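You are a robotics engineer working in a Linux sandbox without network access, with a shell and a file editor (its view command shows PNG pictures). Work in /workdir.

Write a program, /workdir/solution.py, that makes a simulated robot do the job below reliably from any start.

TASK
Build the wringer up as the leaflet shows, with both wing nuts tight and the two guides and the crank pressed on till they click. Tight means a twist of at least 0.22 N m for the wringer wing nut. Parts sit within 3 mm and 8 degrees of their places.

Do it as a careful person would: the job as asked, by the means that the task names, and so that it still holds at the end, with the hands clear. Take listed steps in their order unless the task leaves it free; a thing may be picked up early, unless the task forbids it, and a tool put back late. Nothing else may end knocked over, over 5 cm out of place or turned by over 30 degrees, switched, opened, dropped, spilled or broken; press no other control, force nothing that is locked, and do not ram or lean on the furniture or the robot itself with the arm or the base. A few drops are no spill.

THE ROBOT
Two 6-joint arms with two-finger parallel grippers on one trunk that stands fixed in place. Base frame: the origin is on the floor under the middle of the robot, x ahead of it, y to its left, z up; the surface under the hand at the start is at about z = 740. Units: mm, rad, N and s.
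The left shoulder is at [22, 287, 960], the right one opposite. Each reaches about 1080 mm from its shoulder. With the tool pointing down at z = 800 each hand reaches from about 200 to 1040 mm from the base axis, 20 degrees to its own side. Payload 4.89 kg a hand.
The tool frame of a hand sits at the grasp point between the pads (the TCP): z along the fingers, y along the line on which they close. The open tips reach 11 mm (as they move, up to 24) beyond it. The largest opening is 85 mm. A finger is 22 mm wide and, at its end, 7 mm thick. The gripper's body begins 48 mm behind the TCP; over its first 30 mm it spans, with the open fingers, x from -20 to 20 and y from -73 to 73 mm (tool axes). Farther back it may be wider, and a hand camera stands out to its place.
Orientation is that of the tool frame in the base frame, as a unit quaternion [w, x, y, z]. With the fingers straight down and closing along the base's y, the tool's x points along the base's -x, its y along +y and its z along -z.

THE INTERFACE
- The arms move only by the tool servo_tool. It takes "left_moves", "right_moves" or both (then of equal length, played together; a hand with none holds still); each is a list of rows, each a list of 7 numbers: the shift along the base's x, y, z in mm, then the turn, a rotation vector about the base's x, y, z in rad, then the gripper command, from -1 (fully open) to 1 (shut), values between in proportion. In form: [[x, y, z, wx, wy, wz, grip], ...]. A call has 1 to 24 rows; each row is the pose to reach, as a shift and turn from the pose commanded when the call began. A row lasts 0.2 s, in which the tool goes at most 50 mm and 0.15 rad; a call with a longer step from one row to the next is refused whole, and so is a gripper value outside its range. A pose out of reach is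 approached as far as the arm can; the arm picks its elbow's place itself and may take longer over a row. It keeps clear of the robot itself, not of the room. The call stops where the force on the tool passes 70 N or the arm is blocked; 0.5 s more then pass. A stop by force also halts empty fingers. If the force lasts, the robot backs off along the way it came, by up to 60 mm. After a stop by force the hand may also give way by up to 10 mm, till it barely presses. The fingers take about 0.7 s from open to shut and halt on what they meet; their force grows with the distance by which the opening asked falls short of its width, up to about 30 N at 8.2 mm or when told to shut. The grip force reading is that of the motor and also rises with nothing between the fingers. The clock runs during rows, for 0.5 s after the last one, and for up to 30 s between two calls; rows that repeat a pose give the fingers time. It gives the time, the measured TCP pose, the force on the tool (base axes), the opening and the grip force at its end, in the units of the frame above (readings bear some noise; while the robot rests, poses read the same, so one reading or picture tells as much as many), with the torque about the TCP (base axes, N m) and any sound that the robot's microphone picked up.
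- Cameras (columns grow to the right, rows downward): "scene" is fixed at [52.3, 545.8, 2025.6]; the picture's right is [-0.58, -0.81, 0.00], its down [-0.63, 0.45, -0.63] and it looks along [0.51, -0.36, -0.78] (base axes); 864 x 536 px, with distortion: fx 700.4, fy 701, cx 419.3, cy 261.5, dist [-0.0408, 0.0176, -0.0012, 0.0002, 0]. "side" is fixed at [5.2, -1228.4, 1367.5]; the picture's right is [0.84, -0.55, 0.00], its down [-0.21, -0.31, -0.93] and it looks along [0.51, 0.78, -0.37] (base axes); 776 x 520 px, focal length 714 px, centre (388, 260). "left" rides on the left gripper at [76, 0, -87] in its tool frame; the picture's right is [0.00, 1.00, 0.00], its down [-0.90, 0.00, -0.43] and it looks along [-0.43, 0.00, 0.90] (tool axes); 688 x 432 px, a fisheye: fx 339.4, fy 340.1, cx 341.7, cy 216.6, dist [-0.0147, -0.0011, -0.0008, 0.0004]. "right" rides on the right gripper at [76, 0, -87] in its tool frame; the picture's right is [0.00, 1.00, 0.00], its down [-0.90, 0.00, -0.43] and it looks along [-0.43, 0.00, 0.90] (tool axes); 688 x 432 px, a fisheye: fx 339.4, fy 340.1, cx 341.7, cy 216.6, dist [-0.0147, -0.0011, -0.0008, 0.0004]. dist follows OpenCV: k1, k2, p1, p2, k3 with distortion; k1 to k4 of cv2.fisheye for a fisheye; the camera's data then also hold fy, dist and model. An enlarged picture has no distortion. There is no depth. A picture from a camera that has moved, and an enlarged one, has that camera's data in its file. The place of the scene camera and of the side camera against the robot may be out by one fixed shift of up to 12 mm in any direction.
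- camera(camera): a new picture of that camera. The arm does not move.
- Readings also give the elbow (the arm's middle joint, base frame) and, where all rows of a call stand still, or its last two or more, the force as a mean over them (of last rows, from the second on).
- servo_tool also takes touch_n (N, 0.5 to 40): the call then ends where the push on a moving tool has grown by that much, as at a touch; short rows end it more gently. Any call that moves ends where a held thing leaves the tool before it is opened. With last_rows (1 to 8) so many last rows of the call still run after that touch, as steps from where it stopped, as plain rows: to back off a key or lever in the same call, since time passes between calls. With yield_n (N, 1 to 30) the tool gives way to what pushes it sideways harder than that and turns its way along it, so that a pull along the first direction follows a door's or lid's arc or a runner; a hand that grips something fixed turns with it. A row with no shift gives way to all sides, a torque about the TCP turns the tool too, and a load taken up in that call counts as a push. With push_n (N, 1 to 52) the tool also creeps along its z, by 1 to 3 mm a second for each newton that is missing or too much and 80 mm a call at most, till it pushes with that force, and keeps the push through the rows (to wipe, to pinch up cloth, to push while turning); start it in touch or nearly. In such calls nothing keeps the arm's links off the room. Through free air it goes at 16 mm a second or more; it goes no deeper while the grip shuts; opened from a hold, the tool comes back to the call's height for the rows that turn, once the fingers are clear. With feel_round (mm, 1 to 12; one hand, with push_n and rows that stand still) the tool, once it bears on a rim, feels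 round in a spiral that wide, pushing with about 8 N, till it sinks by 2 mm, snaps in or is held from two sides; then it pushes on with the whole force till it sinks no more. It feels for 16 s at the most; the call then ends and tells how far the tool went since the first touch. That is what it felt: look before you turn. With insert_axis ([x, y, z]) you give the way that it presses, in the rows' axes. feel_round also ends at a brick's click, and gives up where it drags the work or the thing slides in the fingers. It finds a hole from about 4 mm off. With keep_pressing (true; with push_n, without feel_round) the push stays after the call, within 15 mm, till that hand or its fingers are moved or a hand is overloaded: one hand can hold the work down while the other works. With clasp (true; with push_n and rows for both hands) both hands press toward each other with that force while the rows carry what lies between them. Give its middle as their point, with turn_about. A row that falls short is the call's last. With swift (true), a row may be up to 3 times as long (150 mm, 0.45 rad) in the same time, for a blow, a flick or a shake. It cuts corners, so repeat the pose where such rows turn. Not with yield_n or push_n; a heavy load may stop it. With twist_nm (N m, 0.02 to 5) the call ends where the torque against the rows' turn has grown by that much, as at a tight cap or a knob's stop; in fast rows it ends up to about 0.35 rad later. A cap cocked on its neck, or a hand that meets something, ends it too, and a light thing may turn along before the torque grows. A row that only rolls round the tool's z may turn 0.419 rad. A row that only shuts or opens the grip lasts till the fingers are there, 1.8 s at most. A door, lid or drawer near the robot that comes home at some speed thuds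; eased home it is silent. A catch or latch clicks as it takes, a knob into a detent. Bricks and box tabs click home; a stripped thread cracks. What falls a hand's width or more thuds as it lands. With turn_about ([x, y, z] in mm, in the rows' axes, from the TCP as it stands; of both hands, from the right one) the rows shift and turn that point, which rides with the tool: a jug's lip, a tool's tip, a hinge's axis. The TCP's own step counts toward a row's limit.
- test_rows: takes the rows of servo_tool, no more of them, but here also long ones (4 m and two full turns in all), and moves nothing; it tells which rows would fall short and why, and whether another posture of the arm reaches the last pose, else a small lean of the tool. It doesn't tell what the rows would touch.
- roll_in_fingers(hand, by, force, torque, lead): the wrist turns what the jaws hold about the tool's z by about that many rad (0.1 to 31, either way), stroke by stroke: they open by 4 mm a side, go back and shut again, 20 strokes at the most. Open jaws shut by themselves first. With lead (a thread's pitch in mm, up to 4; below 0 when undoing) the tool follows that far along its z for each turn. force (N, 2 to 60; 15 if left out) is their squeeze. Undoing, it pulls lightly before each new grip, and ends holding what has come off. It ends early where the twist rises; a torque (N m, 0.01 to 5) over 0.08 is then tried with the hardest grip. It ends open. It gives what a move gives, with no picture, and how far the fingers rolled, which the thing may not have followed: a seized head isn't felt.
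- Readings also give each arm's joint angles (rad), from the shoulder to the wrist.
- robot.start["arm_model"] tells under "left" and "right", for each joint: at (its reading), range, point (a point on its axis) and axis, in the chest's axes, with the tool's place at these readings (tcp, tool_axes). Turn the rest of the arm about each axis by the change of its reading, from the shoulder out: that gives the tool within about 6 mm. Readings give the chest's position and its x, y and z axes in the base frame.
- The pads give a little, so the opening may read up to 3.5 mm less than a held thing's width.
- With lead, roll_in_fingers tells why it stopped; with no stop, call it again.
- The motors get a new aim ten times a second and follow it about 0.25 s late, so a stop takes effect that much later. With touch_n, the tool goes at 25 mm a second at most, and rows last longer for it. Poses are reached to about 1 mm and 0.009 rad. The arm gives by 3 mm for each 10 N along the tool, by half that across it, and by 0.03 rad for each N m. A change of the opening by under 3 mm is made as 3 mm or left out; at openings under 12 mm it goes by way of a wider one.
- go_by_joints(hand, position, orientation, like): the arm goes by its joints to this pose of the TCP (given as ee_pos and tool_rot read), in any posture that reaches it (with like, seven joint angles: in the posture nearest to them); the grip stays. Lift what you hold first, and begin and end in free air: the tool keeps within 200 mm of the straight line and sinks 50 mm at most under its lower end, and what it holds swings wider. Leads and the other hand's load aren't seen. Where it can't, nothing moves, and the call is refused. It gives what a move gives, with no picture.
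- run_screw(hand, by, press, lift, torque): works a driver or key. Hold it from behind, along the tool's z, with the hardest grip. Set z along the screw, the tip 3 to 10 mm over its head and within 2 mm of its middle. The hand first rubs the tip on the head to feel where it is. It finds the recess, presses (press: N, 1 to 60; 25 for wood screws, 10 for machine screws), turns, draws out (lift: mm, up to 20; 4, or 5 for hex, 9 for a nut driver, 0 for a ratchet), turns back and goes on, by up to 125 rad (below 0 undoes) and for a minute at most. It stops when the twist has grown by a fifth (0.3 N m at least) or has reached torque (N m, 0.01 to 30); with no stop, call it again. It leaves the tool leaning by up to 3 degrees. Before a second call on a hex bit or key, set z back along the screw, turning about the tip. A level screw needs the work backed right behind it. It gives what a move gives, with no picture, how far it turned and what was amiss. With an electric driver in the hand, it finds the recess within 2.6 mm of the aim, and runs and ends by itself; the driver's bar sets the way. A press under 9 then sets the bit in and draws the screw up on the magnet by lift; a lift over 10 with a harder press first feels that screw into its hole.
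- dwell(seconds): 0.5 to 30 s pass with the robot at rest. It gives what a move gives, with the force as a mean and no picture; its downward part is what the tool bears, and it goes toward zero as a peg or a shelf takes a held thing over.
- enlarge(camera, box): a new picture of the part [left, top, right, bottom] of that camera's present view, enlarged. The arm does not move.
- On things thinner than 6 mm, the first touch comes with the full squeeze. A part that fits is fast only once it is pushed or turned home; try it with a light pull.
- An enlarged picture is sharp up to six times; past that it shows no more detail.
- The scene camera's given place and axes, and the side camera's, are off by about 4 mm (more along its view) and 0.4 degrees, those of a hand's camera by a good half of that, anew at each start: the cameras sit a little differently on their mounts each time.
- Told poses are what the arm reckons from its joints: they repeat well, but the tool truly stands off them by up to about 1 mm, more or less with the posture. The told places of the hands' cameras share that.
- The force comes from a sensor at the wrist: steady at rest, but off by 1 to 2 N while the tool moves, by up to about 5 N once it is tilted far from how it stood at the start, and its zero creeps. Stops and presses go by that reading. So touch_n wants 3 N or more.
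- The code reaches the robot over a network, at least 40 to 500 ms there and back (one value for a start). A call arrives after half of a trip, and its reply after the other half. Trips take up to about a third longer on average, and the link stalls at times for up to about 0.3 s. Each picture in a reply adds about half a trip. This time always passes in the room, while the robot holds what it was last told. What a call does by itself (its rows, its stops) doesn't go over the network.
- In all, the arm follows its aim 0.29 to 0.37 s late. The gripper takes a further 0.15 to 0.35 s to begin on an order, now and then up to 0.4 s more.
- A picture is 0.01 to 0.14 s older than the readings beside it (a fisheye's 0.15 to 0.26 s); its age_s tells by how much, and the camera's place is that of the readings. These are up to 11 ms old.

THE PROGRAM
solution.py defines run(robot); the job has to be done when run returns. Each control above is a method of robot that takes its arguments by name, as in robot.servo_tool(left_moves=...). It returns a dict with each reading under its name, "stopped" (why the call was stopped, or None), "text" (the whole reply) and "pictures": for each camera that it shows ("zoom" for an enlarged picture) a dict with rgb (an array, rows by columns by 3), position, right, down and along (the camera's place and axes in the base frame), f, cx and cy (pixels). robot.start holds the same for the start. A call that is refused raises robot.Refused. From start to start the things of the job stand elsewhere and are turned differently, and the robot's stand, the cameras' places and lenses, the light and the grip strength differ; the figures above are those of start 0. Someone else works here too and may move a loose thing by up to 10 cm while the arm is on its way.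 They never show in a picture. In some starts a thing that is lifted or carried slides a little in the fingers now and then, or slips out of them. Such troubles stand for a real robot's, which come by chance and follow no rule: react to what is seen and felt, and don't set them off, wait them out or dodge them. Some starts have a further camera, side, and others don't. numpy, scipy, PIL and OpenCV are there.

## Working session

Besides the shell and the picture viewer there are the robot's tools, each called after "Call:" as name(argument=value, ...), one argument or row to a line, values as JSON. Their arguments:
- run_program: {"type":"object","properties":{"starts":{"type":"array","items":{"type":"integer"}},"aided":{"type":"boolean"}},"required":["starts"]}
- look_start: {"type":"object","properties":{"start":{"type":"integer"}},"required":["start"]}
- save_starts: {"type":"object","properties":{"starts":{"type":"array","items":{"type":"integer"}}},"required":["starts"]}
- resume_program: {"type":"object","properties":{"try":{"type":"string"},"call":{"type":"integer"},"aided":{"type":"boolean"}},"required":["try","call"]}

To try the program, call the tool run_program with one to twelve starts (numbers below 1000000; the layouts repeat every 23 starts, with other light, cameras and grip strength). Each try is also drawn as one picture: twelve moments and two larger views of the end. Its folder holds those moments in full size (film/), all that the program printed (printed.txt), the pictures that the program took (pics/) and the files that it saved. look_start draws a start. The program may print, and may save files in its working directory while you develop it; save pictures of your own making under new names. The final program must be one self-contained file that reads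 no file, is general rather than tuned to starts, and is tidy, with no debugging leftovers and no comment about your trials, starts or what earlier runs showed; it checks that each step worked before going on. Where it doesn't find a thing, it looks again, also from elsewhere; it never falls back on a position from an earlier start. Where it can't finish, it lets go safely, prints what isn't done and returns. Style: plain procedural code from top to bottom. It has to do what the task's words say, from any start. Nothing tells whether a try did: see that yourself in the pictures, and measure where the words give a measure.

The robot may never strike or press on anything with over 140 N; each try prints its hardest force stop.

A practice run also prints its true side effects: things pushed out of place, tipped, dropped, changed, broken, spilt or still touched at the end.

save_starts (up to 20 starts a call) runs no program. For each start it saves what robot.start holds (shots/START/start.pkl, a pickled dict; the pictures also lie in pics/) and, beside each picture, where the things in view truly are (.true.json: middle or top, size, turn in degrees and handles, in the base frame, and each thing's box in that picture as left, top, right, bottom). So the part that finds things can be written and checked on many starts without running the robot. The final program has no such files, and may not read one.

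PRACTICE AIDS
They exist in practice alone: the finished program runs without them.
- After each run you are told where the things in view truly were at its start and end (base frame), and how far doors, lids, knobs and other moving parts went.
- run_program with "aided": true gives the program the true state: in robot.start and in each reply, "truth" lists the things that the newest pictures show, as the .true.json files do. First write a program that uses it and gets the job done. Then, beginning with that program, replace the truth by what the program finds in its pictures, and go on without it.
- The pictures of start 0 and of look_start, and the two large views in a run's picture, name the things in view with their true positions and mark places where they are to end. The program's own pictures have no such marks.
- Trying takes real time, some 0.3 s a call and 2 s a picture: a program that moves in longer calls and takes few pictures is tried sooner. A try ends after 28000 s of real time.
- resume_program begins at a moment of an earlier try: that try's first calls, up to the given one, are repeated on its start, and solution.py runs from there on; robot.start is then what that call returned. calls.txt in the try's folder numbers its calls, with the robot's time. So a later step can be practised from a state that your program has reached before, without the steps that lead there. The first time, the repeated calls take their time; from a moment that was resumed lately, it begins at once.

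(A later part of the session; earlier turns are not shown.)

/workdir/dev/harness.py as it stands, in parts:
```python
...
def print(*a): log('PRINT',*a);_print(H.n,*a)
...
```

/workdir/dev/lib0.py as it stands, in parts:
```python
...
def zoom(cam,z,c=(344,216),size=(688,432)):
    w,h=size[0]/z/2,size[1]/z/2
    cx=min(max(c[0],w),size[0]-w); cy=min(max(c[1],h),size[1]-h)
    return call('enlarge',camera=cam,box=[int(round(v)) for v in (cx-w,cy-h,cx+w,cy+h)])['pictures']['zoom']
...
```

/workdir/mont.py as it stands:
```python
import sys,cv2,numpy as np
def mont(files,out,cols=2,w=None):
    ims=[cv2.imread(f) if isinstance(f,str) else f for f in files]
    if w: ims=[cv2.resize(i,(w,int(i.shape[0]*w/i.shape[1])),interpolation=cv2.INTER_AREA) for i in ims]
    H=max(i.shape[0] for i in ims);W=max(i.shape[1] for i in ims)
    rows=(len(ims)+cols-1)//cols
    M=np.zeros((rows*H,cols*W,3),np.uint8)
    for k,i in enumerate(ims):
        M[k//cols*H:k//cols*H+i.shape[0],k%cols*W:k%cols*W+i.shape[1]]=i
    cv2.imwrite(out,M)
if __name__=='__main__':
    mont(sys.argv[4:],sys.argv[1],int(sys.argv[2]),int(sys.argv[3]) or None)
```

```bash
cd /workdir/dev; cat src/07_plan.py src/08_handle.py src/09_fit.py src/10_run.py; cat harness.py mk.py e6.py
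```

```text
# ---------------------------------------------------------------- holds, and the way to a good one

def holds(rest, yaw, width, points, depth, tilts, fits=False, cost=0.0):
    """Holds on a part that lies as in rest. The jaws close along y turned by yaw, the fingers lean
    by each tilt and reach that deep below each point. With fits, the part can be fitted from them."""
    found = []
    for (k, point), tilt, flip in product(enumerate(points), {s * t for t in tilts for s in SIDES}, (0, 180)):
        lean = np.sin(np.radians(tilt))
        tool = (shift(*point) @ inv(rest) @ turn("z", yaw) @ shift(8.8 * lean, 0, 11 * abs(lean) - depth)
                @ turn("y", -tilt) @ turn("z", flip) @ DOWN @ shift(z=-tip(width)))
        found.append(Record(tool=tool, width=width, fits=fits, cost=cost + 0.2 * (k > 0) + (tilt / 60) ** 2))
    return found


def block_holds(top, depth):
    return (holds(UPRIGHT, 90, 31.4, [(0, y, top) for y in (0, -11, 11)], depth, (0, 5, 10, 15, 20), True)
            + holds(UPRIGHT, 90, 31.4, [(0, 0, top)], 26, (0, 30, 40, 50), cost=0.2)
            + holds(UPRIGHT, 0, 42.7, [(x, 0, top) for x in (-10, 10)], 26, (0, 20, 30, 40, 50), cost=0.5)
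            + holds(ON_SIDE, 90, 31.4, [(0, 21.3, top - 10)], 22, (0, 45), cost=0.5))


def bar_holds(width, aside):
    return holds(UPRIGHT, 0, width, [(x, 0, 12) for x in (0, -aside, aside)], 10.5, (0, 7, 14, 21, 30, 40, 50), True)


LEANS = (0, 15, 30, 45, 53)
ROLLER_HOLDS = holds(ON_SIDE, 90, 40, [(0, 0, z) for z in (0, -15, 15)], 11, (0, 10, 20, 30, 40), True)
HOLDS = {
    "trough": holds(UPRIGHT, 0, 55, [(x, 0, 24) for x in (0, -18, 18)], 19, (0, 7, 14, 21, 30, 45), True),
    "axle block": block_holds(57, 12),
    "cream roller": ROLLER_HOLDS,
    "red roller": ROLLER_HOLDS,
    "pressure block": block_holds(29.4, 11),
    "spring": (holds(UPRIGHT, 0, 19, [(0, 0, 31)], 13, (0, 7, 14, 21), True)
               + holds(UPRIGHT, 0, 19, [(0, 0, 31)], 21, LEANS, cost=0.2)
               + holds(ON_SIDE, 90, 19, [(0, 0, 16)], 8, LEANS, cost=0.5)),
    "yoke": bar_holds(30, 20),
    "wing nut": (holds(UPRIGHT, 90, 33.6, [(0, 0, 13)], 9, (0, 4, 8), True)
                 + holds(ON_SIDE, 90, 33.6, [(0, 0, 13)], 6.5, LEANS)
                 + holds(ON_SIDE, 0, 18, [(0, 0, 9)], 6.5, LEANS, cost=0.6)),
    "feed board": bar_holds(42, 20),
    "guide": (holds(UPRIGHT, 0, 21.8, [(0, 0, 33)], 29, (0, 10, 20, 30), True)
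              + holds(turn("x", 93.5), 90, 21.8, [(0, 0, 13.5)], 8.7, LEANS)
              + holds(turn("x", 93.5), 0, 33, [(0, 0, 16.4)], 8.3, LEANS, cost=0.6)),
    "crank": (holds(ON_SIDE, 90, 23.8, [(0, 0, z) for z in (3, 0)], 7, (0, 15, 25, 35, 45), True)
              + holds(ON_SIDE, 0, 7.4, [(36, 0, 21.1)], 9, LEANS, cost=0.3)
              + holds(inv(ON_SIDE), 0, 7.4, [(36, 0, 21.1)], 9, LEANS, cost=0.3)
              + holds(ON_SIDE, 90, 22, [(65, 0, 54)], 9, LEANS, cost=1)),
}
HOLDS = {kind: [hold for hold in options
                if gaps(placed_balls(hold.tool, hand_balls(round(hold.width) + 4)), [thing(kind, UPRIGHT)]).min() > 0.7]
         for kind, options in HOLDS.items()}

ROUND = [turn("z", a) for a in range(0, 360, 15)]
SYMMETRIES = {kind: [UPRIGHT, turn("z", 180)] for kind in HOLDS} | {
    "cream roller": ROUND, "red roller": ROUND + [T @ DOWN for T in ROUND], "guide": ROUND,
    "spring": ROUND + [T @ shift(z=31.5) @ DOWN for T in ROUND], "crank": [UPRIGHT]}
JAW_PLAY = 10


def tightness(room, least):
    return np.inf if room < least else 2 * max(0, 1 - (room - least) / 10) ** 2


def table_cost(arm, kind, T, hold, things):
    """How tight it is to pick up or put down a part at T with this hold."""
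    tool, opening = T @ hold.tool, hold.width + JAW_PLAY
    balls = arm_balls(arm, tool, opening)
    if (balls[:, 2] - 1.15 * balls[:, 3]).min() < world.table_z or gaps(balls, things).min() < 1.5:
        return np.inf
    load = Record(kind=kind, grip=inv(hold.tool))
    way = way_up(arm, tool, OVER_ALL, load)
    return tightness(min(room_along(arm, way[:2], opening, things), room_along(arm, way[2:], opening, things, load)), 1.5)


def standoff(job, T):
    """How far a part at T is out of its seat."""
    return (T[:3, 3] - job.seat[:3, 3]) @ job.out


def clear_of(job):
    """How far out of its seat a part is free of the frame."""
    return job.entry + (35 if job.kind == "spring" else 10)


def seat_cost(arm, job, T, hold, things):
    """How tight it is to bring a part to T, where it is let go, with this hold."""
    load = Record(kind=job.kind, grip=inv(hold.tool))
    length = clear_of(job) - standoff(job, T)
    way = [shift(*job.out * d) @ T @ hold.tool for d in np.linspace(0, length, int(length / 15) + 2)]
    cost = strain(arm, way[-1]) + tightness(room_along(arm, way, hold.width + 6, things), 0.5)
    if cost < np.inf:
        cost += tightness(room_along(arm, way_up(arm, way[-1], OVER_ALL, load), hold.width, things, load), 3)
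    return cost


def stages(kind, things):
    """Poses on free spots of the table where a part may be put down, and how cramped they are."""
    (x0, y0), (x1, y1) = world.table
    grid = np.array([(x, y, world.table_z + 5, 0) for x in np.arange(x0 + 70, (x0 + x1) / 2 + 40, 20)
                     for y in np.arange(y0 + 90, y1 - 90, 20)])
    merit = gaps(grid, things, 110) - 0.1 * abs(grid[:, 0] - x0 - 140) - 0.04 * abs(grid[:, 1] - world.frame.pose[1, 3])
    form, found = SHAPES[kind], []
    for _ in range(12):
        spot = grid[merit.argmax()]
        merit[norm(grid - spot, axis=1) < 110] = -np.inf
        for rest, yaws, doubt in RESTS[kind][:1 if "roller" in kind else None]:
            for yaw in yaws[::4 if form.radius > 80 else 2] if doubt < 0.06 else ():
                T = shift(*spot[:2], world.table_z + 2.5) @ turn("z", yaw) @ rest
                balls = placed_balls(T, form.balls)
                if balls[:, 0].min() > x0 + 15 and (room := gaps(balls, things, 50).min()) > 10:
                    found.append((T, 1 - room / 50 + 100 * doubt + abs(spot[1] - world.frame.pose[1, 3]) / 1000))
    return found


def plan(item, job, things):
    """The first of the easiest series of picks that gets the part to its seat, or None.

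    Gives the arm, the hold, the symmetry under which it is taken, the pose to bring the part to,
    whether that is at the seat, and the cost of the whole series.
    """
    options, symmetries = HOLDS[item.kind], SYMMETRIES[item.kind]
    places = [(item.pose, 0)] + job.releases + stages(item.kind, things)
    first_stage = 1 + len(job.releases)
    poses = np.array([T for T, _ in places])[:, None] @ symmetries
    tools = poses[:, :, None] @ [hold.tool for hold in options]
    flat = tools.reshape(-1, 4, 4)
    costs = np.array([strain(arm, flat).reshape(tools.shape[:3]) for arm in world.arms]) + [hold.cost for hold in options]
    lowest = (tools[..., 2, 3] + [tip(hold.width) for hold in options] * tools[..., 2, 2] - 11 * abs(tools[..., 2, 0])
              - [hold.width / 2 + 12 for hold in options] * abs(tools[..., 2, 1]))
    costs += np.where(lowest > world.table_z, 4 * tools[..., 2, 1] ** 2, np.inf)
    costs[:, 1:first_stage, :, [not hold.fits for hold in options]] = np.inf
    toll = np.array([np.inf] + [extra + 2 * (n >= first_stage) for n, (_, extra) in enumerate(places)][1:])
    links, checked = costs.min(2), set()
    while True:
        onward = np.where(np.arange(len(places)) < first_stage, toll, np.inf)
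        for _ in range(4):
            held = (links + onward[:, None]).min(1, keepdims=True)
            onward[first_stage:] = (toll + (links + held).min((0, 2)))[first_stage:]
        total = (links + held)[:, 0].min()
        if total == np.inf:
            return None
        chain, n = [], 0
        while not 0 < n < first_stage:
            a, h = np.unravel_index((links + held)[:, n].argmin(), (2, len(options)))
            chain.append((a, n, costs[a, n, :, h].argmin(), h))
            n = (links[a, :, h] + onward).argmin()
            chain.append((a, n, costs[a, n, :, h].argmin(), h))
        if checked >= set(chain):
            (a, _, s, h), (_, n, t, _) = chain[:2]
            return Record(arm=world.arms[a], hold=options[h], symmetry=symmetries[s], goal=poses[n, t],
                          last=n < first_stage, cost=total, chain=chain, tools=[tools[c[1:]] for c in chain])
        for a, n, s, h in sorted(set(chain) - checked, key=lambda link: link[1]):
            checked.add((a, n, s, h))
            extra = (seat_cost(world.arms[a], job, poses[n, s], options[h], things) if 0 < n < first_stage
                     else table_cost(world.arms[a], item.kind, poses[n, s], options[h], things))
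            costs[a, n, s, h] += extra
            links[a, n, h] = costs[a, n, :, h].min()
            if extra > 0:
                break


def list_jobs():
    """The leaflet's steps: each part's seat, the way out of it, how far out it begins to engage,
    and the poses in which the hand may let go of it."""
    def job(kind, seat, entry, releases=((UPRIGHT, 0),), out=(0, 0, 1)):
        seat = world.frame.pose @ seat
        return Record(kind=kind, seat=seat, entry=entry, out=world.frame.pose[:3, :3] @ out,
                      releases=[(seat @ T, cost) for T, cost in releases])

    along = turn("z", 90)
    fork_top, red_z, yoke_top = SLOT_FLOOR + 57, AXLE_Z + 40, POST_TOP + 12
    return [
        job("trough", shift(z=BASE_TOP) @ along, 6),
        *[job("axle block", shift(0, s * UPRIGHT_Y, SLOT_FLOOR) @ along, POST_TOP - SLOT_FLOOR,
              [(shift(z=z), z / 12) for z in (0, 6, 12, 20, 30)]) for s in SIDES],
        job("cream roller", shift(z=AXLE_Z) @ ON_SIDE, fork_top + 20 - AXLE_Z),
        job("red roller", shift(z=red_z) @ ON_SIDE, fork_top + 20 - red_z),
        *[job("pressure block", shift(0, s * UPRIGHT_Y, red_z + 6) @ along, POST_TOP - red_z - 6) for s in SIDES],
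        *[job("spring", shift(0, s * UPRIGHT_Y, red_z + 35.4), 11.7, [(shift(z=z), z / 12) for z in (0, 4)])
          for s in SIDES],
        job("yoke", shift(z=POST_TOP) @ along, STUD_TOP - POST_TOP),
        *[job("wing nut", shift(-s * STUD_X, s * UPRIGHT_Y, yoke_top), STUD_TOP - yoke_top,
              [(shift(z=8) @ turn("z", a), 0) for a in range(0, 180, 15)]) for s in SIDES],
        job("feed board", shift(PIN_X, 0, PIN_FOOT) @ along, PIN_TOP - PIN_FOOT,
            [(shift(z=21) @ turn("x", -a), a / 5) for a in (12, 14, 16, 18)]),
        *[job("guide", shift(PIN_X, s * PIN_Y, PIN_FOOT + 12), PIN_TOP - PIN_FOOT - 12) for s in SIDES],
        job("crank", shift(0, 14 - AXLE_END, AXLE_Z) @ ON_SIDE, 14,
            [(turn("z", a), abs(a) / 60) for a in range(-45, 46, 15)], (0, -1, 0))]


# ---------------------------------------------------------------- picking up and putting down

def apart(kind, A, B):
    """How far the corners of a part at A lie from those at B, at the most."""
    return norm(apply(A, SHAPES[kind].corners) - apply(B, SHAPES[kind].corners), axis=1).max()


def measure(arm, item):
    """Measures a loose thing anew, and forgets it if it is no longer there."""
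    pic = snap(arm, item, 20)
    T, agree = refine([pic], item, besides(item), ON_TABLE, (6, 4, 3, 2, 1.2, 0.7, 0.5))
    if agree + colour_match(pic, thing(item.kind, T), besides(item))[1] < 1.15:
        score, found = recognise(pic, [item.kind], pixels(pic, middle(item)), 25, besides(item))
        if score < 0.5:
            forget(item)
            raise Setback(f"the {item.kind} is not where it was")
        T = found.pose
    if len(SYMMETRIES[item.kind]) > 2:
        T = T @ turn("z", np.degrees(between(UPRIGHT, inv(T) @ item.pose)[5]))
    item.pose = T


def take_over(arm, item, step):
    """Makes a part that the jaws have just shut on the arm's load.

    It still rests where it lay, which tells by how much the camera misjudges it in the fingers.
    """
    forget(item)
    level = turn("z", np.degrees(np.arctan2(-arm.tool[0, 1], arm.tool[1, 1])))
    held = thing(item.kind, arm.tool @ inv(step.hold.tool))
    held.pose = shift(*across(middle(item) - middle(held), arm.tool[:3, 1])) @ held.pose
    pic = snap(arm, held)
    held.pose, _ = refine([pic], held, world.things, (3, 1, 0.02, 0.01, 0.0003, 0.02), (3, 2, 1, 0.6, 0.4), level)
    seen, _ = refine([pic], held, world.things, IN_FINGERS, (2, 2, 1, 0.6, 0.4), arm.tool)
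    bias = inv(seen) @ held.pose if apart(item.kind, seen, held.pose) < 3 else np.eye(4)
    arm.load = Record(kind=item.kind, grip=inv(arm.tool) @ held.pose, bias=bias, width=step.hold.width,
                      source=shift(z=2.5) @ item.pose @ step.symmetry)


def measure_load(arm):
    """Measures whether the load has slid in the fingers, and how it lies then."""
    pic, known, found = snap(arm, carried(arm)), carried(arm), []
    for sunk in (0, 4, 8, 13):
        guess = thing(known.kind, shift(z=-sunk) @ known.pose @ inv(arm.load.bias))
        T, agree = refine([pic], guess, world.things, IN_FINGERS, (4, 3, 2, 2, 1, 0.6, 0.4), arm.tool)
        found.append((agree + colour_match(pic, thing(known.kind, T), world.things)[1], -sunk, T @ arm.load.bias))
        if agree > 0.75:
            break
    score, _, T = max(found)
    if score < 0.9:
        raise Setback(f"the {known.kind} does not lie in the fingers as it should")
    points, uv, normal, _ = outline(pic, known.kind, inv(pic.eye) @ T, hand_things(pic.tool, pic.opening))
    before = apply(inv(pic.eye) @ known.pose, points)
    if np.percentile(abs(((project(pic, before) - uv) * normal).sum(1)) * before[:, 2] / pic.f, 95) > 0.7:
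        arm.load.grip = inv(arm.tool) @ T


def check_room(arm, tool, width, item=None):
    """Looks whether the hand still has room at that pose."""
    look_around(arm)
    others = [other for other in world.things if other is not item]
    if item and len(others) == len(world.things):
        raise Setback(f"the {item.kind} is not where it was")
    if room_along(arm, [tool], width + JAW_PLAY, others, arm.load) < 0:
        raise Setback("something lies in the way")


def pick(item, step):
    arm, hold, planned = step.arm, step.hold, item.pose
    travel(arm, raised(arm, planned @ step.symmetry @ hold.tool, 105), hold.width + JAW_PLAY)
    check_room(arm, planned @ step.symmetry @ hold.tool, hold.width, item)
    for short in (4, 0):
        measure(arm, item)
        if apart(item.kind, planned, item.pose) > 7:
            raise Setback(f"the {item.kind} lies otherwise than planned for")
        grasp = shift(z=short) @ item.pose @ step.symmetry @ hold.tool
        follow(arm, way_up(arm, grasp, 105)[::-1] if short else [grasp], touch_n=5)
        if norm(between(arm.tool, grasp)[:3]) > 3:
            raise Setback(f"the fingers met something on the way to the {item.kind}")
    set_jaws(arm, 0)
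    if not -5 < arm.opening - hold.width < 2.5:
        set_jaws(arm, hold.width + JAW_PLAY)
        raise Setback(f"the fingers did not get the {item.kind}")
    take_over(arm, item, step)
    if stopped := follow(arm, way_up(arm, arm.tool, 60, arm.load)[1:], 0.4)["stopped"]:
        raise Setback(stopped)


def let_go(arm, play=JAW_PLAY):
    """Opens the jaws a little. Gives the thing that they held."""
    item = carried(arm)
    set_jaws(arm, arm.load.width + play)
    world.things.append(item)
    arm.load = None
    return item


def put(arm, goal):
    """Sets the load down on the table, and sees how it came to lie."""
    travel(arm, raised(arm, goal @ inv(arm.load.grip), 20, arm.load))
    measure_load(arm)
    check_room(arm, goal @ inv(arm.load.grip), arm.load.width)
    follow(arm, [shift(z=-6) @ goal @ inv(arm.load.grip)], 0.05, touch_n=3)
    item = let_go(arm)
    item.pose = shift(z=-2.5) @ goal
    follow(arm, way_up(arm, arm.tool, 105)[1:], 0.5)
    measure(arm, item)


# ---------------------------------------------------------------- fitting

def sight_frame(arm):
    """By how much the frame, as the hand's camera sees it from here, stands off its noted pose."""
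    others = besides(world.frame) + ([carried(arm)] if arm.load else [])
    T, _ = refine([snap(arm)], thing("frame", arm.frame), others, (0.7, 0.7, 0.02, 0.0002, 0.0002, 0.001), (2, 1.5, 1, 0.6, 0.4))
    return shift(z=world.table_z - T[2, 3]) @ T @ inv(world.frame.pose)


def backed(job, T, distance):
    """T moved along the way out of the seat to that distance from it."""
    return shift(*job.out * (distance - standoff(job, T))) @ T


def offer(arm, job, goal):
    """Brings the load before its seat and looks at both. Gives the goal as seen from there."""
    travel(arm, backed(job, goal, clear_of(job)) @ inv(arm.load.grip))
    measure_load(arm)
    return sight_frame(arm) @ goal


def slide_in(arm, job, goal):
    """Slides the load to the goal. On a rim it tries a little to each side; where it rubs, it gives way."""
    goal = offer(arm, job, goal)
    u = unit(across(np.array([1.0, 0, 0]), job.out))
    for radius, angle in [(0, 0)] + [(r, a) for r in (0.9, 1.8) for a in np.arange(0, 6.2, 0.95 / r)]:
        aim = shift(*radius * (np.cos(angle) * u + np.sin(angle) * np.cross(job.out, u))) @ goal
        follow(arm, [backed(job, aim, job.entry + 3) @ inv(arm.load.grip)], 0.5)
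        free = arm.force
        for _ in range(3):
            follow(arm, [shift(*job.out * -4) @ aim @ inv(arm.load.grip)], touch_n=6)
            distance = standoff(job, carried(arm).pose)
            if distance < standoff(job, goal) + 2:
                return
            if distance > job.entry - 3:
                break
            aim = shift(*across(arm.force - free, job.out) / 5) @ aim
    raise Setback(f"the {job.kind} does not go in")


def withdraw(arm, job):
    follow(arm, [shift(*job.out * clear_of(job)) @ arm.aim], 0.4)


def lay_in(arm, job, goal):
    slide_in(arm, job, goal)
    item = let_go(arm, 6)
    item.pose, item.fitted = job.seat, True
    withdraw(arm, job)


# ---------------------------------------------------------------- the job

FITTERS = {}


def begin(robot):
    world.robot, world.things, world.surveyed = robot, [], False
    world.table_z, world.table = 740, np.array([[500, -1400], [1150, 1400]])
    world.arms = [Record(name=name, side=side, jaws=-1.0, load=None, parked=False, table_tint=None, camera_error=np.eye(4),
                         base=np.add(robot.start["chest position"], robot.start["arm_model"][name]["point"][0]))
                  for name, side in (("left", 1), ("right", -1))]
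    note(robot.start)
    for arm in world.arms:
        shot = robot.start["pictures"][arm.name]
        arm.aim = arm.tool
        arm.mount = inv(arm.tool) @ camera_pose(shot)
        arm.lens = Record(f=shot["f"], centre=np.array([shot["cx"], shot["cy"]]), size=np.array(shot["rgb"].shape[1::-1]))


def do(job):
    for _ in range(4):
        try:
            for arm in world.arms:
                if arm.load:
                    return False
            if missing():
                search()
            steps = [(item, step) for item in loose(job.kind) if (step := plan(item, job, besides(item)))]
            if not steps:
                return False
            item, step = min(steps, key=lambda entry: entry[1].cost)
            pick(item, step)
            if step.last:
                FITTERS.get(job.kind, lay_in)(step.arm, job, step.goal)
                return True
            put(step.arm, step.goal)
        except Setback as setback:
            print(setback)
# ================= development harness
import pickle,json,time,traceback,base64,zlib
np.set_printoptions(precision=2,suppress=True,linewidth=220)
H=Record(n=0,t=0,truth={},log=None,k=0)
def log(*a):
    H.log.write(f'[{H.n} {H.t:.0f}] '+' '.join(str(x) for x in a)+'\n');H.log.flush()
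class Spy:
    def __init__(s,r): s.r=r;s.start=r.start;s.Refused=r.Refused
    def __getattr__(s,name):
        def f(**k):
            r=getattr(s.r,name)(**k);H.n+=1;H.t=r.get('time_s',H.t)
            if 'truth' in r and name!='servo_tool': H.truth=r['truth']
            extra=[l for l in r['text'].split('\n') if not l.startswith(('left_','right_','time_s','chest','truth')) and l.strip() and 'joints allow' not in l and 'hardest press' not in l and name not in('enlarge','camera')]
            o={a:b for a,b in k.items() if not a.endswith('moves') and a not in('box','camera')}
            if extra or o:
                h='left' if 'left_moves' in k or k.get('hand')=='left' else 'right'
                log('  ',name[:5],o,r.get(h+'_ee_pos'),'F',r.get(h+'_ft_force'),'M',r.get(h+'_ft_torque'),'w',r.get(h+'_opening'),' | '.join(extra).replace("the force on the tool changed by as much as was asked; the commanded pose now lies on the row's line, as far along as the tool got",'TOUCH')[:300])
            return r
        return f
def mm(v): return np.round(v*np.array([1,1,1,57.3,57.3,57.3]),2)
def draw(pic,items,others,name):
    im=pic.rgb[:,:,::-1].copy()
    for it in items:
        P,uv,n,c=outline(pic,it.kind,inv(pic.eye)@it.pose,[o for o in others if o is not it]+hand_things(pic.tool,pic.opening))
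        if len(P)<3: continue
        o,w=find_edges(pic,uv,n,c,np.full(len(P),4.))
        for a,b in zip(uv,w): cv2.circle(im,(int(a[0]*8),int(a[1]*8)),10,(255,255,0) if b>.2 else (0,0,255),-1,cv2.LINE_AA,3)
    cv2.putText(im,f'{H.n} {name}',(5,28),0,.9,(255,255,255),2);cv2.imwrite(f'v{H.n:04d}_{name.split()[0]}.jpg',im)
def wrap(name):
    def deco(g):
        f=globals()[name];globals()[name]=lambda *a,**k:g(f,*a,**k)
    return deco
def true_err(it):
    c=[np.array(t['centre']) for t in H.truth if it.kind.split()[-1] in t['name'] and it.kind.split()[0] in t['name']]
    return (middle(it)-min(c,key=lambda p:norm(p-middle(it)))).round(1) if c else None
@wrap('picture')
def _(f,arm,shot):
    p=f(arm,shot);p.rgb=shot['rgb'];H.pic=p
    cv2.imwrite(f'r{H.n:04d}.png',shot['rgb'][:,:,::-1])
    pickle.dump((dict(shot,rgb=None),arm,world.things),open(f'r{H.n:04d}.pkl','wb'));return p
@wrap('refine')
def _(f,*a,**k):
    r=f(*a,**k);H.agree=round(r[1],2);return r
@wrap('recognise')
def _(f,pic,kinds,*a):
    s,it=f(pic,kinds,*a);log('recognise',kinds,round(s,2),it and (it.kind,middle(it).round(),true_err(it)));return s,it
@wrap('calibrate')
def _(f,*a):
    r=f(*a);log('cal',mm(between(np.eye(4),r[0])),r[1][:3,3],round(r[2],2),world.table.ravel());return r
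@wrap('look_around')
def _(f,arm,*a):
    m=missing();f(arm,*a)
    if m or missing(): log('missing',missing())
@wrap('measure')
def _(f,arm,it):
    T=it.pose
    try: f(arm,it)
    finally: log('measure',it.kind,H.agree,np.round(colour_match(H.pic,it,besides(it)),2),mm(between(T,it.pose)),'true',true_err(it));draw(H.pic,[it],world.things,'m '+it.kind)
@wrap('measure_load')
def _(f,arm,*a):
    T=arm.load.grip@shift(*SHAPES[arm.load.kind].middle)
    try: return f(arm,*a)
    finally:
        if arm.load: it=carried(arm);log('load',it.kind,H.agree,np.round(colour_match(H.pic,it,world.things),2),mm(between(T,arm.load.grip@shift(*SHAPES[it.kind].middle))),'w',arm.opening,'F',arm.force,'true',true_err(it));draw(H.pic,[it],world.things,'l '+it.kind)
@wrap('sight_frame')
def _(f,arm):
    E=f(arm);F=E@world.frame.pose;p=arm.tool[:3,3];log('frame',H.agree,(apply(F@inv(arm.frame),p)-p).round(2),mm(between(arm.frame,F))[3:]);draw(H.pic,[thing('frame',F)],besides(world.frame)+([carried(arm)] if arm.load else []),'f');return E
@wrap('pick')
def _(f,it,s):
    log('PICK',it.kind,middle(it).round(),s.arm.name,round(s.cost,1),[posture(world.arms[c[0]],T)[3:].round().tolist() for c,T in zip(s.chain,s.tools)]);f(it,s)
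@wrap('let_go')
def _(f,arm,*a):
    it=f(arm,*a);M=inv(arm.frame)@it.pose;log('let go',it.kind,M[:3,3],'tilt',np.degrees(M[:2,2]).round(1));return it
@wrap('take_over')
def _(f,arm,it,s):
    f(arm,it,s);it=carried(arm);M=shift(*SHAPES[it.kind].middle);log('take',H.agree,mm(between(inv(s.hold.tool)@M,arm.load.grip@M)),'bias',mm(between(it.pose@M,it.pose@inv(arm.load.bias)@M)),'w',arm.opening,'true',true_err(it));draw(H.pic,[it],world.things,'t '+it.kind)
_print=print
def print(*a): log('PRINT',*a);_print(H.n,*a)
def save_state(k):
    world.calls=H.n
    pickle.dump({a:b for a,b in vars(world).items() if a!='robot'},open(f'state{k}.pkl','wb'));log('STATE',k,'call',H.n)
def dev_run(robot,jobs,state=None,after=None):
    H.log=open('log.txt','w');robot=Spy(robot);t0=time.time()
    try:
        if state: vars(world).update(pickle.loads(zlib.decompress(base64.b64decode(state))));world.robot=robot;note(robot.start);H.n=getattr(world,'calls',263);[setattr(a,'aim',a.tool) for a in world.arms if not hasattr(a,'aim')]
        else: begin(robot);survey()
        for k in jobs:
            save_state(k);job=list_jobs()[k];log('=====',k,job.kind)
            if not do(job): print('FAILED',k,job.kind);break
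        save_state(99)
        if after: after()
    except Exception: print(traceback.format_exc()[-1200:])
    print('real',round(time.time()-t0))
#!/usr/bin/env python3
# mk.py JOBS [state.pkl|-] [extra.py]
import sys,glob,base64,zlib
s=''.join(open(f).read() for f in sorted(glob.glob('/workdir/dev/src/*.py')))+'\n'+open('/workdir/dev/harness.py').read()
st=base64.b64encode(zlib.compress(open(sys.argv[2],'rb').read())) if len(sys.argv)>2 and sys.argv[2]!='-' else None
s+='\nafter=None\n'+(open(sys.argv[3]).read() if len(sys.argv)>3 else '')
s+=f'\ndef run(robot): dev_run(robot,{sys.argv[1]},{st!r},after)\n'
compile(s,'s','exec');open('/workdir/solution.py','w').write(s)
def nut_test(arm,job,goal):
    goal=offer(arm,job,goal);C=shift(*goal[:3,3])
    def rep(s,r=None):
        log(s,(arm.tool[:3,3]-job.seat[:3,3]).round(1),'roll',posture(arm,arm.tool)[5].round(1),'dz',(arm.tool[2,3]-arm.aim[2,3]).round(1),'F',arm.force,'M',arm.torque,'w',arm.opening)
    def spin(T,a,dz=0): return shift(z=dz)@C@turn('z',a)@inv(C)@T
    def arc(a,dz=0,step=7): n=int(abs(a)/step)+1;return [spin(arm.aim,a*k/n,dz*k/n) for k in range(1,n+1)]
    def tr(): p=snap(arm,thing('wing nut',job.seat),25);draw(p,[],[],'n');log([(t['centre'],t['yaw'],t['tilt']) for t in H.truth if 'nut' in t['name'] and t['centre'][2]>900])
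    follow(arm,[backed(job,goal,14)@inv(arm.load.grip)])
    follow(arm,arc(150-posture(arm,arm.aim)[5]));rep('over')
    follow(arm,[shift(z=-10)@arm.aim],0.03,touch_n=4);rep('touch')
    for k in range(6):
        follow(arm,[shift(z=-2)@arm.aim],bearing=True);rep('press')
        follow(arm,arc(-45,-.125),bearing=True);rep('turned')
        follow(arm,[shift(z=4)@arm.aim],bearing=True);rep('pull');f=arm.force[2]
        follow(arm,[shift(z=-2)@arm.aim],bearing=True)
        if f<-2 and k>=1: break
    tr();it=let_go(arm);it.pose=job.seat;it.fitted=True;tr()
    if job.seat[1,3]>world.frame.pose[1,3]:
        for k in range(4):
            r=note(world.robot.roll_in_fingers(hand=arm.name,by=31,lead=1,torque=.3));rep('rolled');tr()
            if 'twist' in r['text'] and k>0: break
        arm.aim=arm.tool
    else:
        follow(arm,[shift(z=25)@arm.aim]);follow(arm,arc(90 if posture(arm,arm.aim)[5]<70 else -90));set_jaws(arm,8)
        z=10
        for k in range(26):
            if posture(arm,arm.aim)[5]<-15: follow(arm,arc(180))
            T=arm.aim.copy();T[:3,3]=goal[0,3],goal[1,3],job.seat[2,3]+z+9.5+24.3-3
            follow(arm,[T],touch_n=4);z=arm.tool[2,3]-job.seat[2,3]-33.8;follow(arm,[shift(z=1.5)@arm.aim])
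            r=follow(arm,arc(-180,-.5,7 if z>1.5 else 3),twist_nm=.12);rep(f'fork {z:.1f}')
            if r['stopped']: break
            follow(arm,[shift(z=12)@arm.aim])
            if k%5==0: tr()
        tr()
        for k in range(25):
            follow(arm,arc(-4),bearing=True);rep('tight')
            if abs(arm.torque[2])>.4: break
        tr();follow(arm,arc(15))
    follow(arm,[shift(z=30)@arm.aim]);tr()
FITTERS['wing nut']=nut_test
```

```bash
cd /workdir; ls runs; ls runs/017_start52 | head -30; grep -n "STATE" runs/017_start52/log.txt runs/016*/log.txt runs/015*/log.txt; cat dev/p1.py; cat dev/tl.py; cat dev/lg.sh; cat dev/ed.py
```

```text
002_start0
003_start0
004_start0
005_start10
005_start11
005_start14
005_start17
005_start23
005_start8
006_start0
006_start10
007_start6
008_start29
009_start29
010_start29
011_start29
012_start29
013_start29
014_start0
014_start10
014_start29
015_start52
016_start52
017_start52
calls.txt
film
film.png
log.txt
pics
printed.txt
r0003.pkl
r0003.png
r0005.pkl
r0005.png
r0007.pkl
r0007.png
r0011.pkl
r0011.png
r0013.pkl
r0013.png
r0015.pkl
r0015.png
r0018.pkl
r0018.png
r0020.pkl
r0020.png
r0022.pkl
r0022.png
r0024.pkl
r0024.png
r0026.pkl
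r0026.png
r0031.pkl
r0031.png
runs/017_start52/log.txt:53:[86 139] STATE 9 call 86
runs/017_start52/log.txt:65:[105 173] STATE 10 call 105
runs/017_start52/log.txt:107:[159 432] STATE 11 call 159
runs/017_start52/log.txt:277:[424 993] STATE 99 call 424
runs/015_start52/log.txt:46:[86 143] STATE 9 call 86
runs/015_start52/log.txt:58:[104 176] STATE 10 call 104
runs/015_start52/log.txt:89:[153 271] STATE 99 call 153
from tl import *
import time,pickle
world.table_z=740;world.surveyed=True
world.arms=[Record(name=h,side=s,base=np.array([60,420*s,960.]),load=None) for h,s in(('left',1),('right',-1))]
def setup(i):
    its=[thing(*true_pose(t)) for t in layout(i)]
    for t in its:
        if 'roller' not in t.kind: t.pose[2,3]+=740-apply(t.pose,SHAPES[t.kind].corners)[:,2].min()
    fy=[t for t in its if t.kind=='red roller'][0].pose[1,3]-330
    world.frame=thing('frame',shift(850,fy,740));world.table=np.array([[575,fy-650],[1190,fy+710]])
    world.things=[world.frame,thing('rack',shift(695,fy+330,740)),thing('leaflet',shift(1075,fy+400,740))]+its
if __name__=='__main__':
  for i in map(int,sys.argv[1:]):
    setup(i);o=[];t0=time.time()
    for job in list_jobs():
        c=[t for t in world.things if t.kind==job.kind and not t.fitted]
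        P=[(plan(t,job,[u for u in world.things if u is not t]),t) for t in c]
        p,t=min(P,key=lambda a:a[0].cost if a[0] else 1e9)
        o.append(job.kind[:4]+':'+('NONE' if not p else f'{p.cost:.1f}'+''.join(('LR'[c[0]] if k%2==0 else '>')+f'{np.degrees(np.arccos(min(1,-T[2,2]))):.0f}' for k,(c,T) in enumerate(zip(p.chain,p.tools)))))
        t.pose=job.seat;t.fitted=True
    print(i,int(world.frame.pose[1,3]),round(time.time()-t0),*o,flush=True)
import sys,json,glob,os
sys.path.insert(0,'/workdir')
from mont import mont
exec(''.join(open(f).read() for f in sorted(glob.glob('/workdir/dev/src/*.py'))))
np.set_printoptions(precision=2,suppress=True,linewidth=200)
KIND={'drip trough':'trough','forked axle block':'axle block','cream driven roller':'cream roller','red top roller':'red roller','pale pressure block':'pressure block','steel coil spring':'spring','green top yoke':'yoke','beech feed board':'feed board','wringer wing nut':'wing nut','black cloth guide':'guide','wringer crank':'crank'}
def true_pose(t):
    k=KIND[t['name']];T=shift(*t['centre'])@turn('z',t['yaw'])
    if k=='wing nut': T=T@turn('x',90)
    if k=='guide': T=T@turn('y',94)
    if k=='crank': T=T@turn('x',86)
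    if 'roller' in k: T=shift(*t['centre'])@turn('x',90)
    return k,T@shift(*-SHAPES[k].middle)
def raw(p):
    d=json.load(open(p+'.json'))
    for k in ('position','right','down','along'): d[k]=np.array(d[k])
    d['rgb']=cv2.imread(p+'.png')[:,:,::-1].copy(); return d
def fake_arm(name): return Record(name=name,table_tint=None,camera_error=np.eye(4))
def loadpic(p,arm):
    d=raw(p);q=d[arm.name+'_tool_rot'];arm.tool=pose(Rotation.from_quat(q[1:]+q[:1]).as_matrix(),d[arm.name+'_ee_pos']);arm.opening=d[arm.name+'_opening']
    pic=picture(arm,d);pic.rgb=d['rgb'];return pic
def overlay(pic,items,others=[],text=''):
    im=pic.rgb[:,:,::-1].copy()
    for it in items:
        P,uv,n,c=outline(pic,it.kind,inv(pic.eye)@it.pose,others+(hand_things(pic.tool,pic.opening) if it.kind!='pad' else []))
        if len(P)<3: continue
        o,w=find_edges(pic,uv,n,c,np.full(len(P),4.))
        for a,b in zip(uv,w): cv2.circle(im,(int(a[0]*8),int(a[1]*8)),10,(255,255,0) if b>.2 else (0,0,255),-1,cv2.LINE_AA,3)
    cv2.putText(im,text,(5,30),0,1,(255,255,255),2);return im
def classes(pic):
    cols=np.array([(150,200,200),(0,160,0),(0,128,255),(40,60,140),(0,0,0),(0,255,255),(255,150,0),(0,0,255),(255,255,255),(255,0,255)],np.uint8)
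    return cols[np.argmax([likeness(pic.tint,c)*(.9 if c in(STEEL,CREAM) else 1) for c in range(9)]+[np.full(pic.tint.shape[:2],.3)],0)]
def layout(i):
    seen={}
    for f in glob.glob(f'/workdir/shots/{i}/pics/*.true.json'):
        d=json.load(open(f)); d=d if isinstance(d,list) else d.get('things',d)
        for t in d: seen[(t['name'],tuple(t['centre']))]=t
    return list(seen.values())
import pickle
def rundir(run): return glob.glob(f'/workdir/runs/{run:03d}_*')[0] if isinstance(run,int) else f'/workdir/runs/{run[0]:03d}_start{run[1]}'
def rec(run,n):
    """a recorded picture of a run: pic, arm; sets world.things"""
    d=rundir(run)
    st=sorted(glob.glob(d+'/state*.pkl'))
    if st: vars(world).update(pickle.load(open(st[0],'rb')))
    else: world.table_z=740;world.table=np.array([[500,-1400],[1150,1400]])
    shot,arm,world.things=pickle.load(open(f'{d}/r{n:04d}.pkl','rb'))
    shot['rgb']=cv2.imread(f'{d}/r{n:04d}.png')[:,:,::-1].copy()
    if world.things: world.frame=world.things[0]
    pic=picture(arm,shot);pic.rgb=shot['rgb'];return pic,arm
def recs(run): return [int(f[-8:-4]) for f in sorted(glob.glob(rundir(run)+'/r[0-9]*.pkl'))]
def mm(v): return np.round(v*np.array([1,1,1,57.3,57.3,57.3]),2)
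#!/bin/bash
# lg.sh RUN [from-pattern] : compact log
sed -n "/${2:-STATE}/,\$p" /workdir/runs/$(printf %03d $1)_*/log.txt | grep -v -e "touch_n': 5" -e STATE | sed -e 's/stopped in row \([0-9]*\) ([a-z]* hand)://' -e "s/servo {'touch_n': \([0-9.]*\)}/t\1/" -e 's/, / /g' -e 's/  */ /g' -e 's/\[ /[/g' -e 's/ \]/]/g' -e 's/array//g' | cut -c1-${3:-200}
def ed(p,*pairs):
    p=p if '/' in p else __import__('glob').glob(f'/workdir/dev/src/{p}*')[0];s=open(p).read()
    for a,b in zip(pairs[::2],pairs[1::2]):
        if isinstance(a,tuple):
            i=s.index(a[0]);j=s.index(a[1],i+1) if a[1] else len(s);s=s[:i]+b+s[j:]
        else:
            assert a in s,a; s=s.replace(a,b)
    open(p,'w').write(s)
```

View /workdir/start0/pics/000_scene.png

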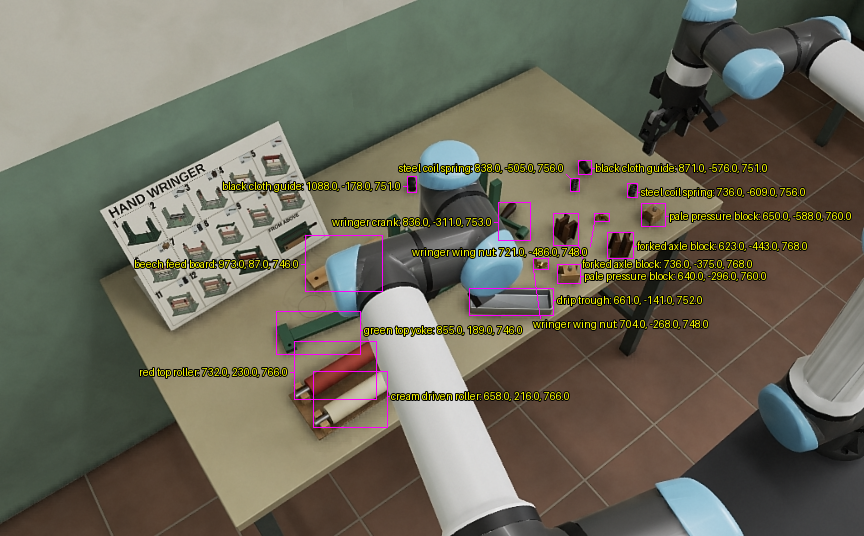

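```bash
cd /workdir; ls -la pics | head -60; ls runs/002_start0 runs/002_start0/pics | head -80; sed -n 66,108p runs/017_start52/log.txt | cut -c1-260
```

```text
total 11112
drwxr-xr-x 2 agent agent    4096 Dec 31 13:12 .
drwxr-xr-x 7 agent agent    4096 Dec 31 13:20 ..
-rw-r--r-- 1 agent agent  341345 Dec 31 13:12 a1.png
-rw-r--r-- 1 agent agent  335129 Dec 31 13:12 a2.png
-rw-r--r-- 1 agent agent  311098 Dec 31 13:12 a3.png
-rw-r--r-- 1 agent agent  891950 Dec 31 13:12 a4.png
-rw-r--r-- 1 agent agent  599519 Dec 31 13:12 a5.png
-rw-r--r-- 1 agent agent  643340 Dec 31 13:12 a6.png
-rw-r--r-- 1 agent agent  351017 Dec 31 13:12 a7.png
-rw-r--r-- 1 agent agent  287590 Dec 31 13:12 a8.png
-rw-r--r-- 1 agent agent 1469228 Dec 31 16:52 m1.png
-rw-r--r-- 1 agent agent 6121094 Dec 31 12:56 m2.png
runs/002_start0:
calls.txt
film
film.png
pics
printed.txt
solution.py

runs/002_start0/pics:
000_left.json
000_left.png
000_right.json
000_right.png
000_scene.json
000_scene.png
000_side.json
000_side.png
001_zoom.json
001_zoom.png
002_zoom.json
002_zoom.png
003_zoom.json
003_zoom.png
004_zoom.json
004_zoom.png
005_zoom.json
005_zoom.png
006_zoom.json
006_zoom.png
[105 173] ===== 10 wing nut
[105 173] PICK wing nut [ 701. -618.  748.] right 3.2 [[29.0, -8.0, -14.0], [-54.0, 32.0, -21.0], [2.0, -3.0, -53.0], [4.0, -0.0, -3.0]]
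[110 185] measure wing nut 0.92 [1.   0.99] [ 0.28 -0.61  0.   -0.    0.   -0.27] true [ 1.  -0.  -0.2]
[111 190]    servo {'touch_n': 5} [692.6, -611.8, 771.5] F [2.0, 0.8, 0.4] M [-0.1, 0.29, -0.11] w 43.6 
[112 190] measure wing nut 0.85 [1.   0.95] [ 0.1  -0.26  0.   -0.   -0.    0.13] true [ 1.1 -0.3 -0.2]
[113 191]    servo {'touch_n': 5} [692.6, -611.7, 767.1] F [1.8, 0.5, 1.5] M [-0.01, 0.3, -0.08] w 43.6 
[115 193] take 0.78 [-0.71  0.71  0.4   0.08 -0.    0.22] bias [-0.06  0.12  0.08 -0.97 -1.07 -0.02] w 34.0 true [ 0.8  0.  -0.2]
[119 204] load wing nut 0.79 [1.   0.93] [ 0.27  0.02  0.8  -0.05  0.17  0.14] w 34.0 F [-1.7  0.3 -0.1] true [ 1.   0.5 -0. ]
[121 207]    servo {'touch_n': 3} [653.0, -599.9, 761.7] F [-2.2, 0.6, 1.8] M [-0.01, -0.09, -0.25] w 34.0 stopped in row 11 (right hand): TOUCH
[122 208] let go wing nut [-199.86 -430.56    0.44] tilt [0.1 0.2]
[124 210] measure wing nut 0.93 [1.   0.65] [-0.04 -0.32  0.   -0.   -0.   -0.37] true [ 1.  -0.3  0.4]
[124 210] PICK wing nut [ 650. -580.  749.] right 0.1 [[2.0, -3.0, -54.0], [4.0, -0.0, -3.0]]
[127 216] measure wing nut 0.85 [1.   0.96] [ 0.08 -0.19  0.    0.    0.    0.13] true [ 1.  -0.5  0.4]
[128 222]    servo {'touch_n': 5} [650.0, -579.5, 772.2] F [0.3, 1.0, 0.6] M [-0.15, 0.04, 0.0] w 44.0 
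[129 222] measure wing nut 0.83 [1.   0.99] [-0.15 -0.5   0.    0.    0.    0.01] true [ 0.9 -1.   0.4]
[130 223]    servo {'touch_n': 5} [650.3, -579.4, 768.5] F [1.3, 0.7, 0.0] M [-0.1, 0.2, -0.01] w 44.0 
[132 225] take 0.83 [-0.82  0.19  0.43 -0.   -0.   -0.07] bias [ 0.17 -0.84 -1.13  2.1   0.36 -0.01] w 34.0 true [ 0.7 -1.1 -0.6]
[136 235] load wing nut 0.83 [1. 1.] [0. 0. 0. 0. 0. 0.] w 34.0 F [0.  1.  0.5] true [0.5 0.2 0.2]
[137 235] frame 0.54 [-0.26  0.02 -0.05] [ 0. -0.  0.]
[139 242] over [ 1.7 -0.1 42. ] roll 150.6 dz -0.5 F [ 0.   0.7 -0.4] M [-0.09  0.02  0.  ] w 34.0
[140 244]    servo {'touch_n': 4} [829.1, -31.9, 989.9] F [1.5, 1.1, 0.7] M [-0.13, 0.1, 0.02] w 34.0 stopped in row 8 (right hand): TOUCH
[140 244] touch [ 1.4 -1.  34.4] roll 150.7 dz 0.0 F [1.5 1.1 0.7] M [-0.13  0.1   0.02] w 34.0
[141 245] press [ 1.5 -1.  34.4] roll 150.7 dz 2.0 F [-1.8 -0.2  4.2] M [-0.11  0.1   0.01] w 34.0
[142 247] turned [ 0.8 -1.9 34.4] roll 106.6 dz 2.1 F [-3.7 -1.5  4.3] M [-0.19  0.09  0.07] w 34.0
[143 248] pull [ 0.8 -1.9 34.5] roll 106.6 dz -1.8 F [-4.1 -1.5 -3.4] M [-0.17 -0.01  0.06] w 34.0
[145 250] press [ 0.8 -1.9 34.4] roll 106.6 dz 2.1 F [-3.1 -1.2  4. ] M [-0.18  0.08  0.06] w 34.0
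[146 252] turned [-0.3 -2.2 34.6] roll 61.2 dz 2.5 F [0.8 1.  4.4] M [-0.21  0.07  0.04] w 34.0
[147 253] pull [-0.3 -2.2 34.6] roll 61.2 dz -1.5 F [ 0.5  1.1 -3.8] M [-0.21  0.02  0.02] w 34.0
[149 254] [([827.0, -31.0, 971.0], -12.0, 0)]
[150 256] let go wing nut [-23.56 118.66 221.55] tilt [ 0.2 -0. ]
[151 256] [([827.0, -31.0, 971.0], -12.0, 0)]
[152 318]    roll_ {'hand': 'right', 'by': 31, 'lead': 1, 'torque': 0.3} [826.2, -33.0, 989.4] F [0.2, 1.4, 0.1] M [-0.21, 0.02, 0.01] w 50.8 fingers rolled: 16.232 | strokes: 6
[152 318] rolled [-1.5 -2.1 33.9] roll -149.2 dz -0.2 F [0.2 1.4 0.1] M [-0.21  0.02  0.01] w 50.8
[153 318] [([827.0, -31.0, 968.0], 139.0, 0)]
[154 388]    roll_ {'hand': 'right', 'by': 31, 'lead': 1, 'torque': 0.3} [826.4, -32.8, 987.0] F [0.6, 0.3, -0.6] M [-0.03, 0.07, -0.01] w 50.8 fingers rolled: 15.708 | strokes: 6
[154 388] rolled [-1.3 -1.9 31.5] roll -149.6 dz -2.6 F [ 0.6  0.3 -0.6] M [-0.03  0.07 -0.01] w 50.8
[155 388] [([827.0, -31.0, 966.0], -41.0, 0)]
[156 430]    roll_ {'hand': 'right', 'by': 31, 'lead': 1, 'torque': 0.3} [826.9, -32.6, 986.3] F [0.4, 1.0, 0.1] M [-0.15, 0.06, 0.0] w 50.8 fingers rolled: 4.625 | strokes: 4 | stopped: the twist at the wrist rose to the torque asked for
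[156 430] rolled [-0.8 -1.7 30.8] roll -34.4 dz -3.3 F [0.4 1.  0.1] M [-0.15  0.06  0.  ] w 50.8
[157 430] [([827.0, -31.0, 965.0], 74.0, 0)]
[159 432] [([827.0, -31.0, 965.0], 74.0, 0)]
[159 432] STATE 11 call 159
[159 432] ===== 11 wing nut
```

```bash
cd /workdir; python3 - <<'E'
import glob,cv2
for f in sorted(glob.glob('runs/00[234]_start0/pics/*zoom.png')): print(f,cv2.imread(f).shape,end='; ')
E
python3 mont.py pics/m1.png 6 260 runs/002_start0/pics/*zoom.png runs/003_start0/pics/0{0,1}*zoom.png
```

```text
runs/002_start0/pics/001_zoom.png (538, 864, 3); runs/002_start0/pics/002_zoom.png (538, 864, 3); runs/002_start0/pics/003_zoom.png (538, 864, 3); runs/002_start0/pics/004_zoom.png (538, 864, 3); runs/002_start0/pics/005_zoom.png (538, 864, 3); runs/002_start0/pics/006_zoom.png (520, 776, 3); runs/003_start0/pics/004_zoom.png (688, 688, 3); runs/003_start0/pics/006_zoom.png (688, 688, 3); runs/003_start0/pics/007_zoom.png (688, 688, 3); runs/003_start0/pics/008_zoom.png (688, 688, 3); runs/003_start0/pics/009_zoom.png (688, 688, 3); runs/003_start0/pics/010_zoom.png (688, 688, 3); runs/003_start0/pics/011_zoom.png (688, 688, 3); runs/003_start0/pics/012_zoom.png (688, 688, 3); runs/003_start0/pics/013_zoom.png (688, 688, 3); runs/003_start0/pics/014_zoom.png (688, 688, 3); runs/003_start0/pics/015_zoom.png (688, 688, 3); runs/003_start0/pics/017_zoom.png (688, 688, 3); runs/003_start0/pics/018_zoom.png (688, 688, 3); runs/003_start0/pics/019_zoom.png (688, 688, 3); runs/003_start0/pics/020_zoom.png (688, 688, 3); runs/003_start0/pics/021_zoom.png (688, 688, 3); runs/003_start0/pics/022_zoom.png (688, 688, 3); runs/003_start0/pics/023_zoom.png (688, 688, 3); runs/003_start0/pics/024_zoom.png (688, 688, 3); runs/003_start0/pics/025_zoom.png (688, 688, 3); runs/003_start0/pics/030_zoom.png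 (688, 688, 3); runs/003_start0/pics/032_zoom.png (688, 688, 3); runs/003_start0/pics/035_zoom.png (688, 688, 3); runs/003_start0/pics/037_zoom.png (688, 688, 3); runs/003_start0/pics/040_zoom.png (688, 688, 3); runs/003_start0/pics/042_zoom.png (688, 688, 3); runs/003_start0/pics/045_zoom.png (688, 688, 3); runs/003_start0/pics/047_zoom.png (688, 688, 3); runs/003_start0/pics/050_zoom.png (688, 688, 3); runs/003_start0/pics/052_zoom.png (688, 688, 3); runs/003_start0/pics/055_zoom.png (688, 688, 3); runs/003_start0/pics/057_zoom.png (688, 688, 3); runs/003_start0/pics/060_zoom.png (688, 688, 3); runs/003_start0/pics/062_zoom.png (688, 688, 3); runs/003_start0/pics/065_zoom.png (688, 688, 3); runs/003_start0/pics/067_zoom.png (688, 688, 3); runs/003_start0/pics/070_zoom.png (688, 688, 3); runs/003_start0/pics/072_zoom.png (688, 688, 3); runs/003_start0/pics/075_zoom.png (688, 688, 3); runs/003_start0/pics/077_zoom.png (688, 688, 3); runs/003_start0/pics/080_zoom.png (688, 688, 3); runs/003_start0/pics/082_zoom.png (688, 688, 3); runs/004_start0/pics/004_zoom.png (688, 688, 3); runs/004_start0/pics/005_zoom.png (688, 688, 3); runs/004_start0/pics/006_zoom.png (688, 688, 3); runs/004_start0/pics/008_zoom.png (688, 688, 3); runs/004_start0/pics/009_zoom.png (688, 688, 3); runs/004_start0/pics/010_zoom.png (688, 688, 3); runs/004_start0/pics/013_zoom.png (688, 688, 3); runs/004_start0/pics/014_zoom.png (688, 688, 3); runs/004_start0/pics/015_zoom.png (688, 688, 3); runs/004_start0/pics/018_zoom.png (688, 688, 3); runs/004_start0/pics/019_zoom.png (688, 688, 3); runs/004_start0/pics/020_zoom.png (688, 688, 3); runs/004_start0/pics/023_zoom.png (688, 688, 3); runs/004_start0/pics/024_zoom.png (688, 688, 3); runs/004_start0/pics/025_zoom.png (688, 688, 3); runs/004_start0/pics/027_zoom.png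 (688, 688, 3); runs/004_start0/pics/028_zoom.png (688, 688, 3); runs/004_start0/pics/030_zoom.png (688, 688, 3); runs/004_start0/pics/032_zoom.png (688, 688, 3); runs/004_start0/pics/033_zoom.png (688, 688, 3); runs/004_start0/pics/034_zoom.png (688, 688, 3); runs/004_start0/pics/037_zoom.png (688, 688, 3); runs/004_start0/pics/038_zoom.png (688, 688, 3); runs/004_start0/pics/039_zoom.png (688, 688, 3); runs/004_start0/pics/088_zoom.png (688, 688, 3); runs/004_start0/pics/090_zoom.png (520, 776, 3); runs/004_start0/pics/093_zoom.png (688, 688, 3); runs/004_start0/pics/094_zoom.png (520, 776, 3); runs/004_start0/pics/099_zoom.png (688, 688, 3); runs/004_start0/pics/100_zoom.png (520, 776, 3); runs/004_start0/pics/103_zoom.png (520, 776, 3); runs/004_start0/pics/105_zoom.png (520, 776, 3); runs/004_start0/pics/109_zoom.png (688, 688, 3); runs/004_start0/pics/110_zoom.png (688, 688, 3); runs/004_start0/pics/112_zoom.png (688, 688, 3); runs/004_start0/pics/113_zoom.png (688, 688, 3); runs/004_start0/pics/116_zoom.png (688, 688, 3); runs/004_start0/pics/117_zoom.png (688, 688, 3); runs/004_start0/pics/119_zoom.png (688, 688, 3); runs/004_start0/pics/122_zoom.png (688, 688, 3); runs/004_start0/pics/124_zoom.png (688, 688, 3); runs/004_start0/pics/126_zoom.png (688, 688, 3); runs/004_start0/pics/129_zoom.png (688, 688, 3); runs/004_start0/pics/131_zoom.png (688, 688, 3); 
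```

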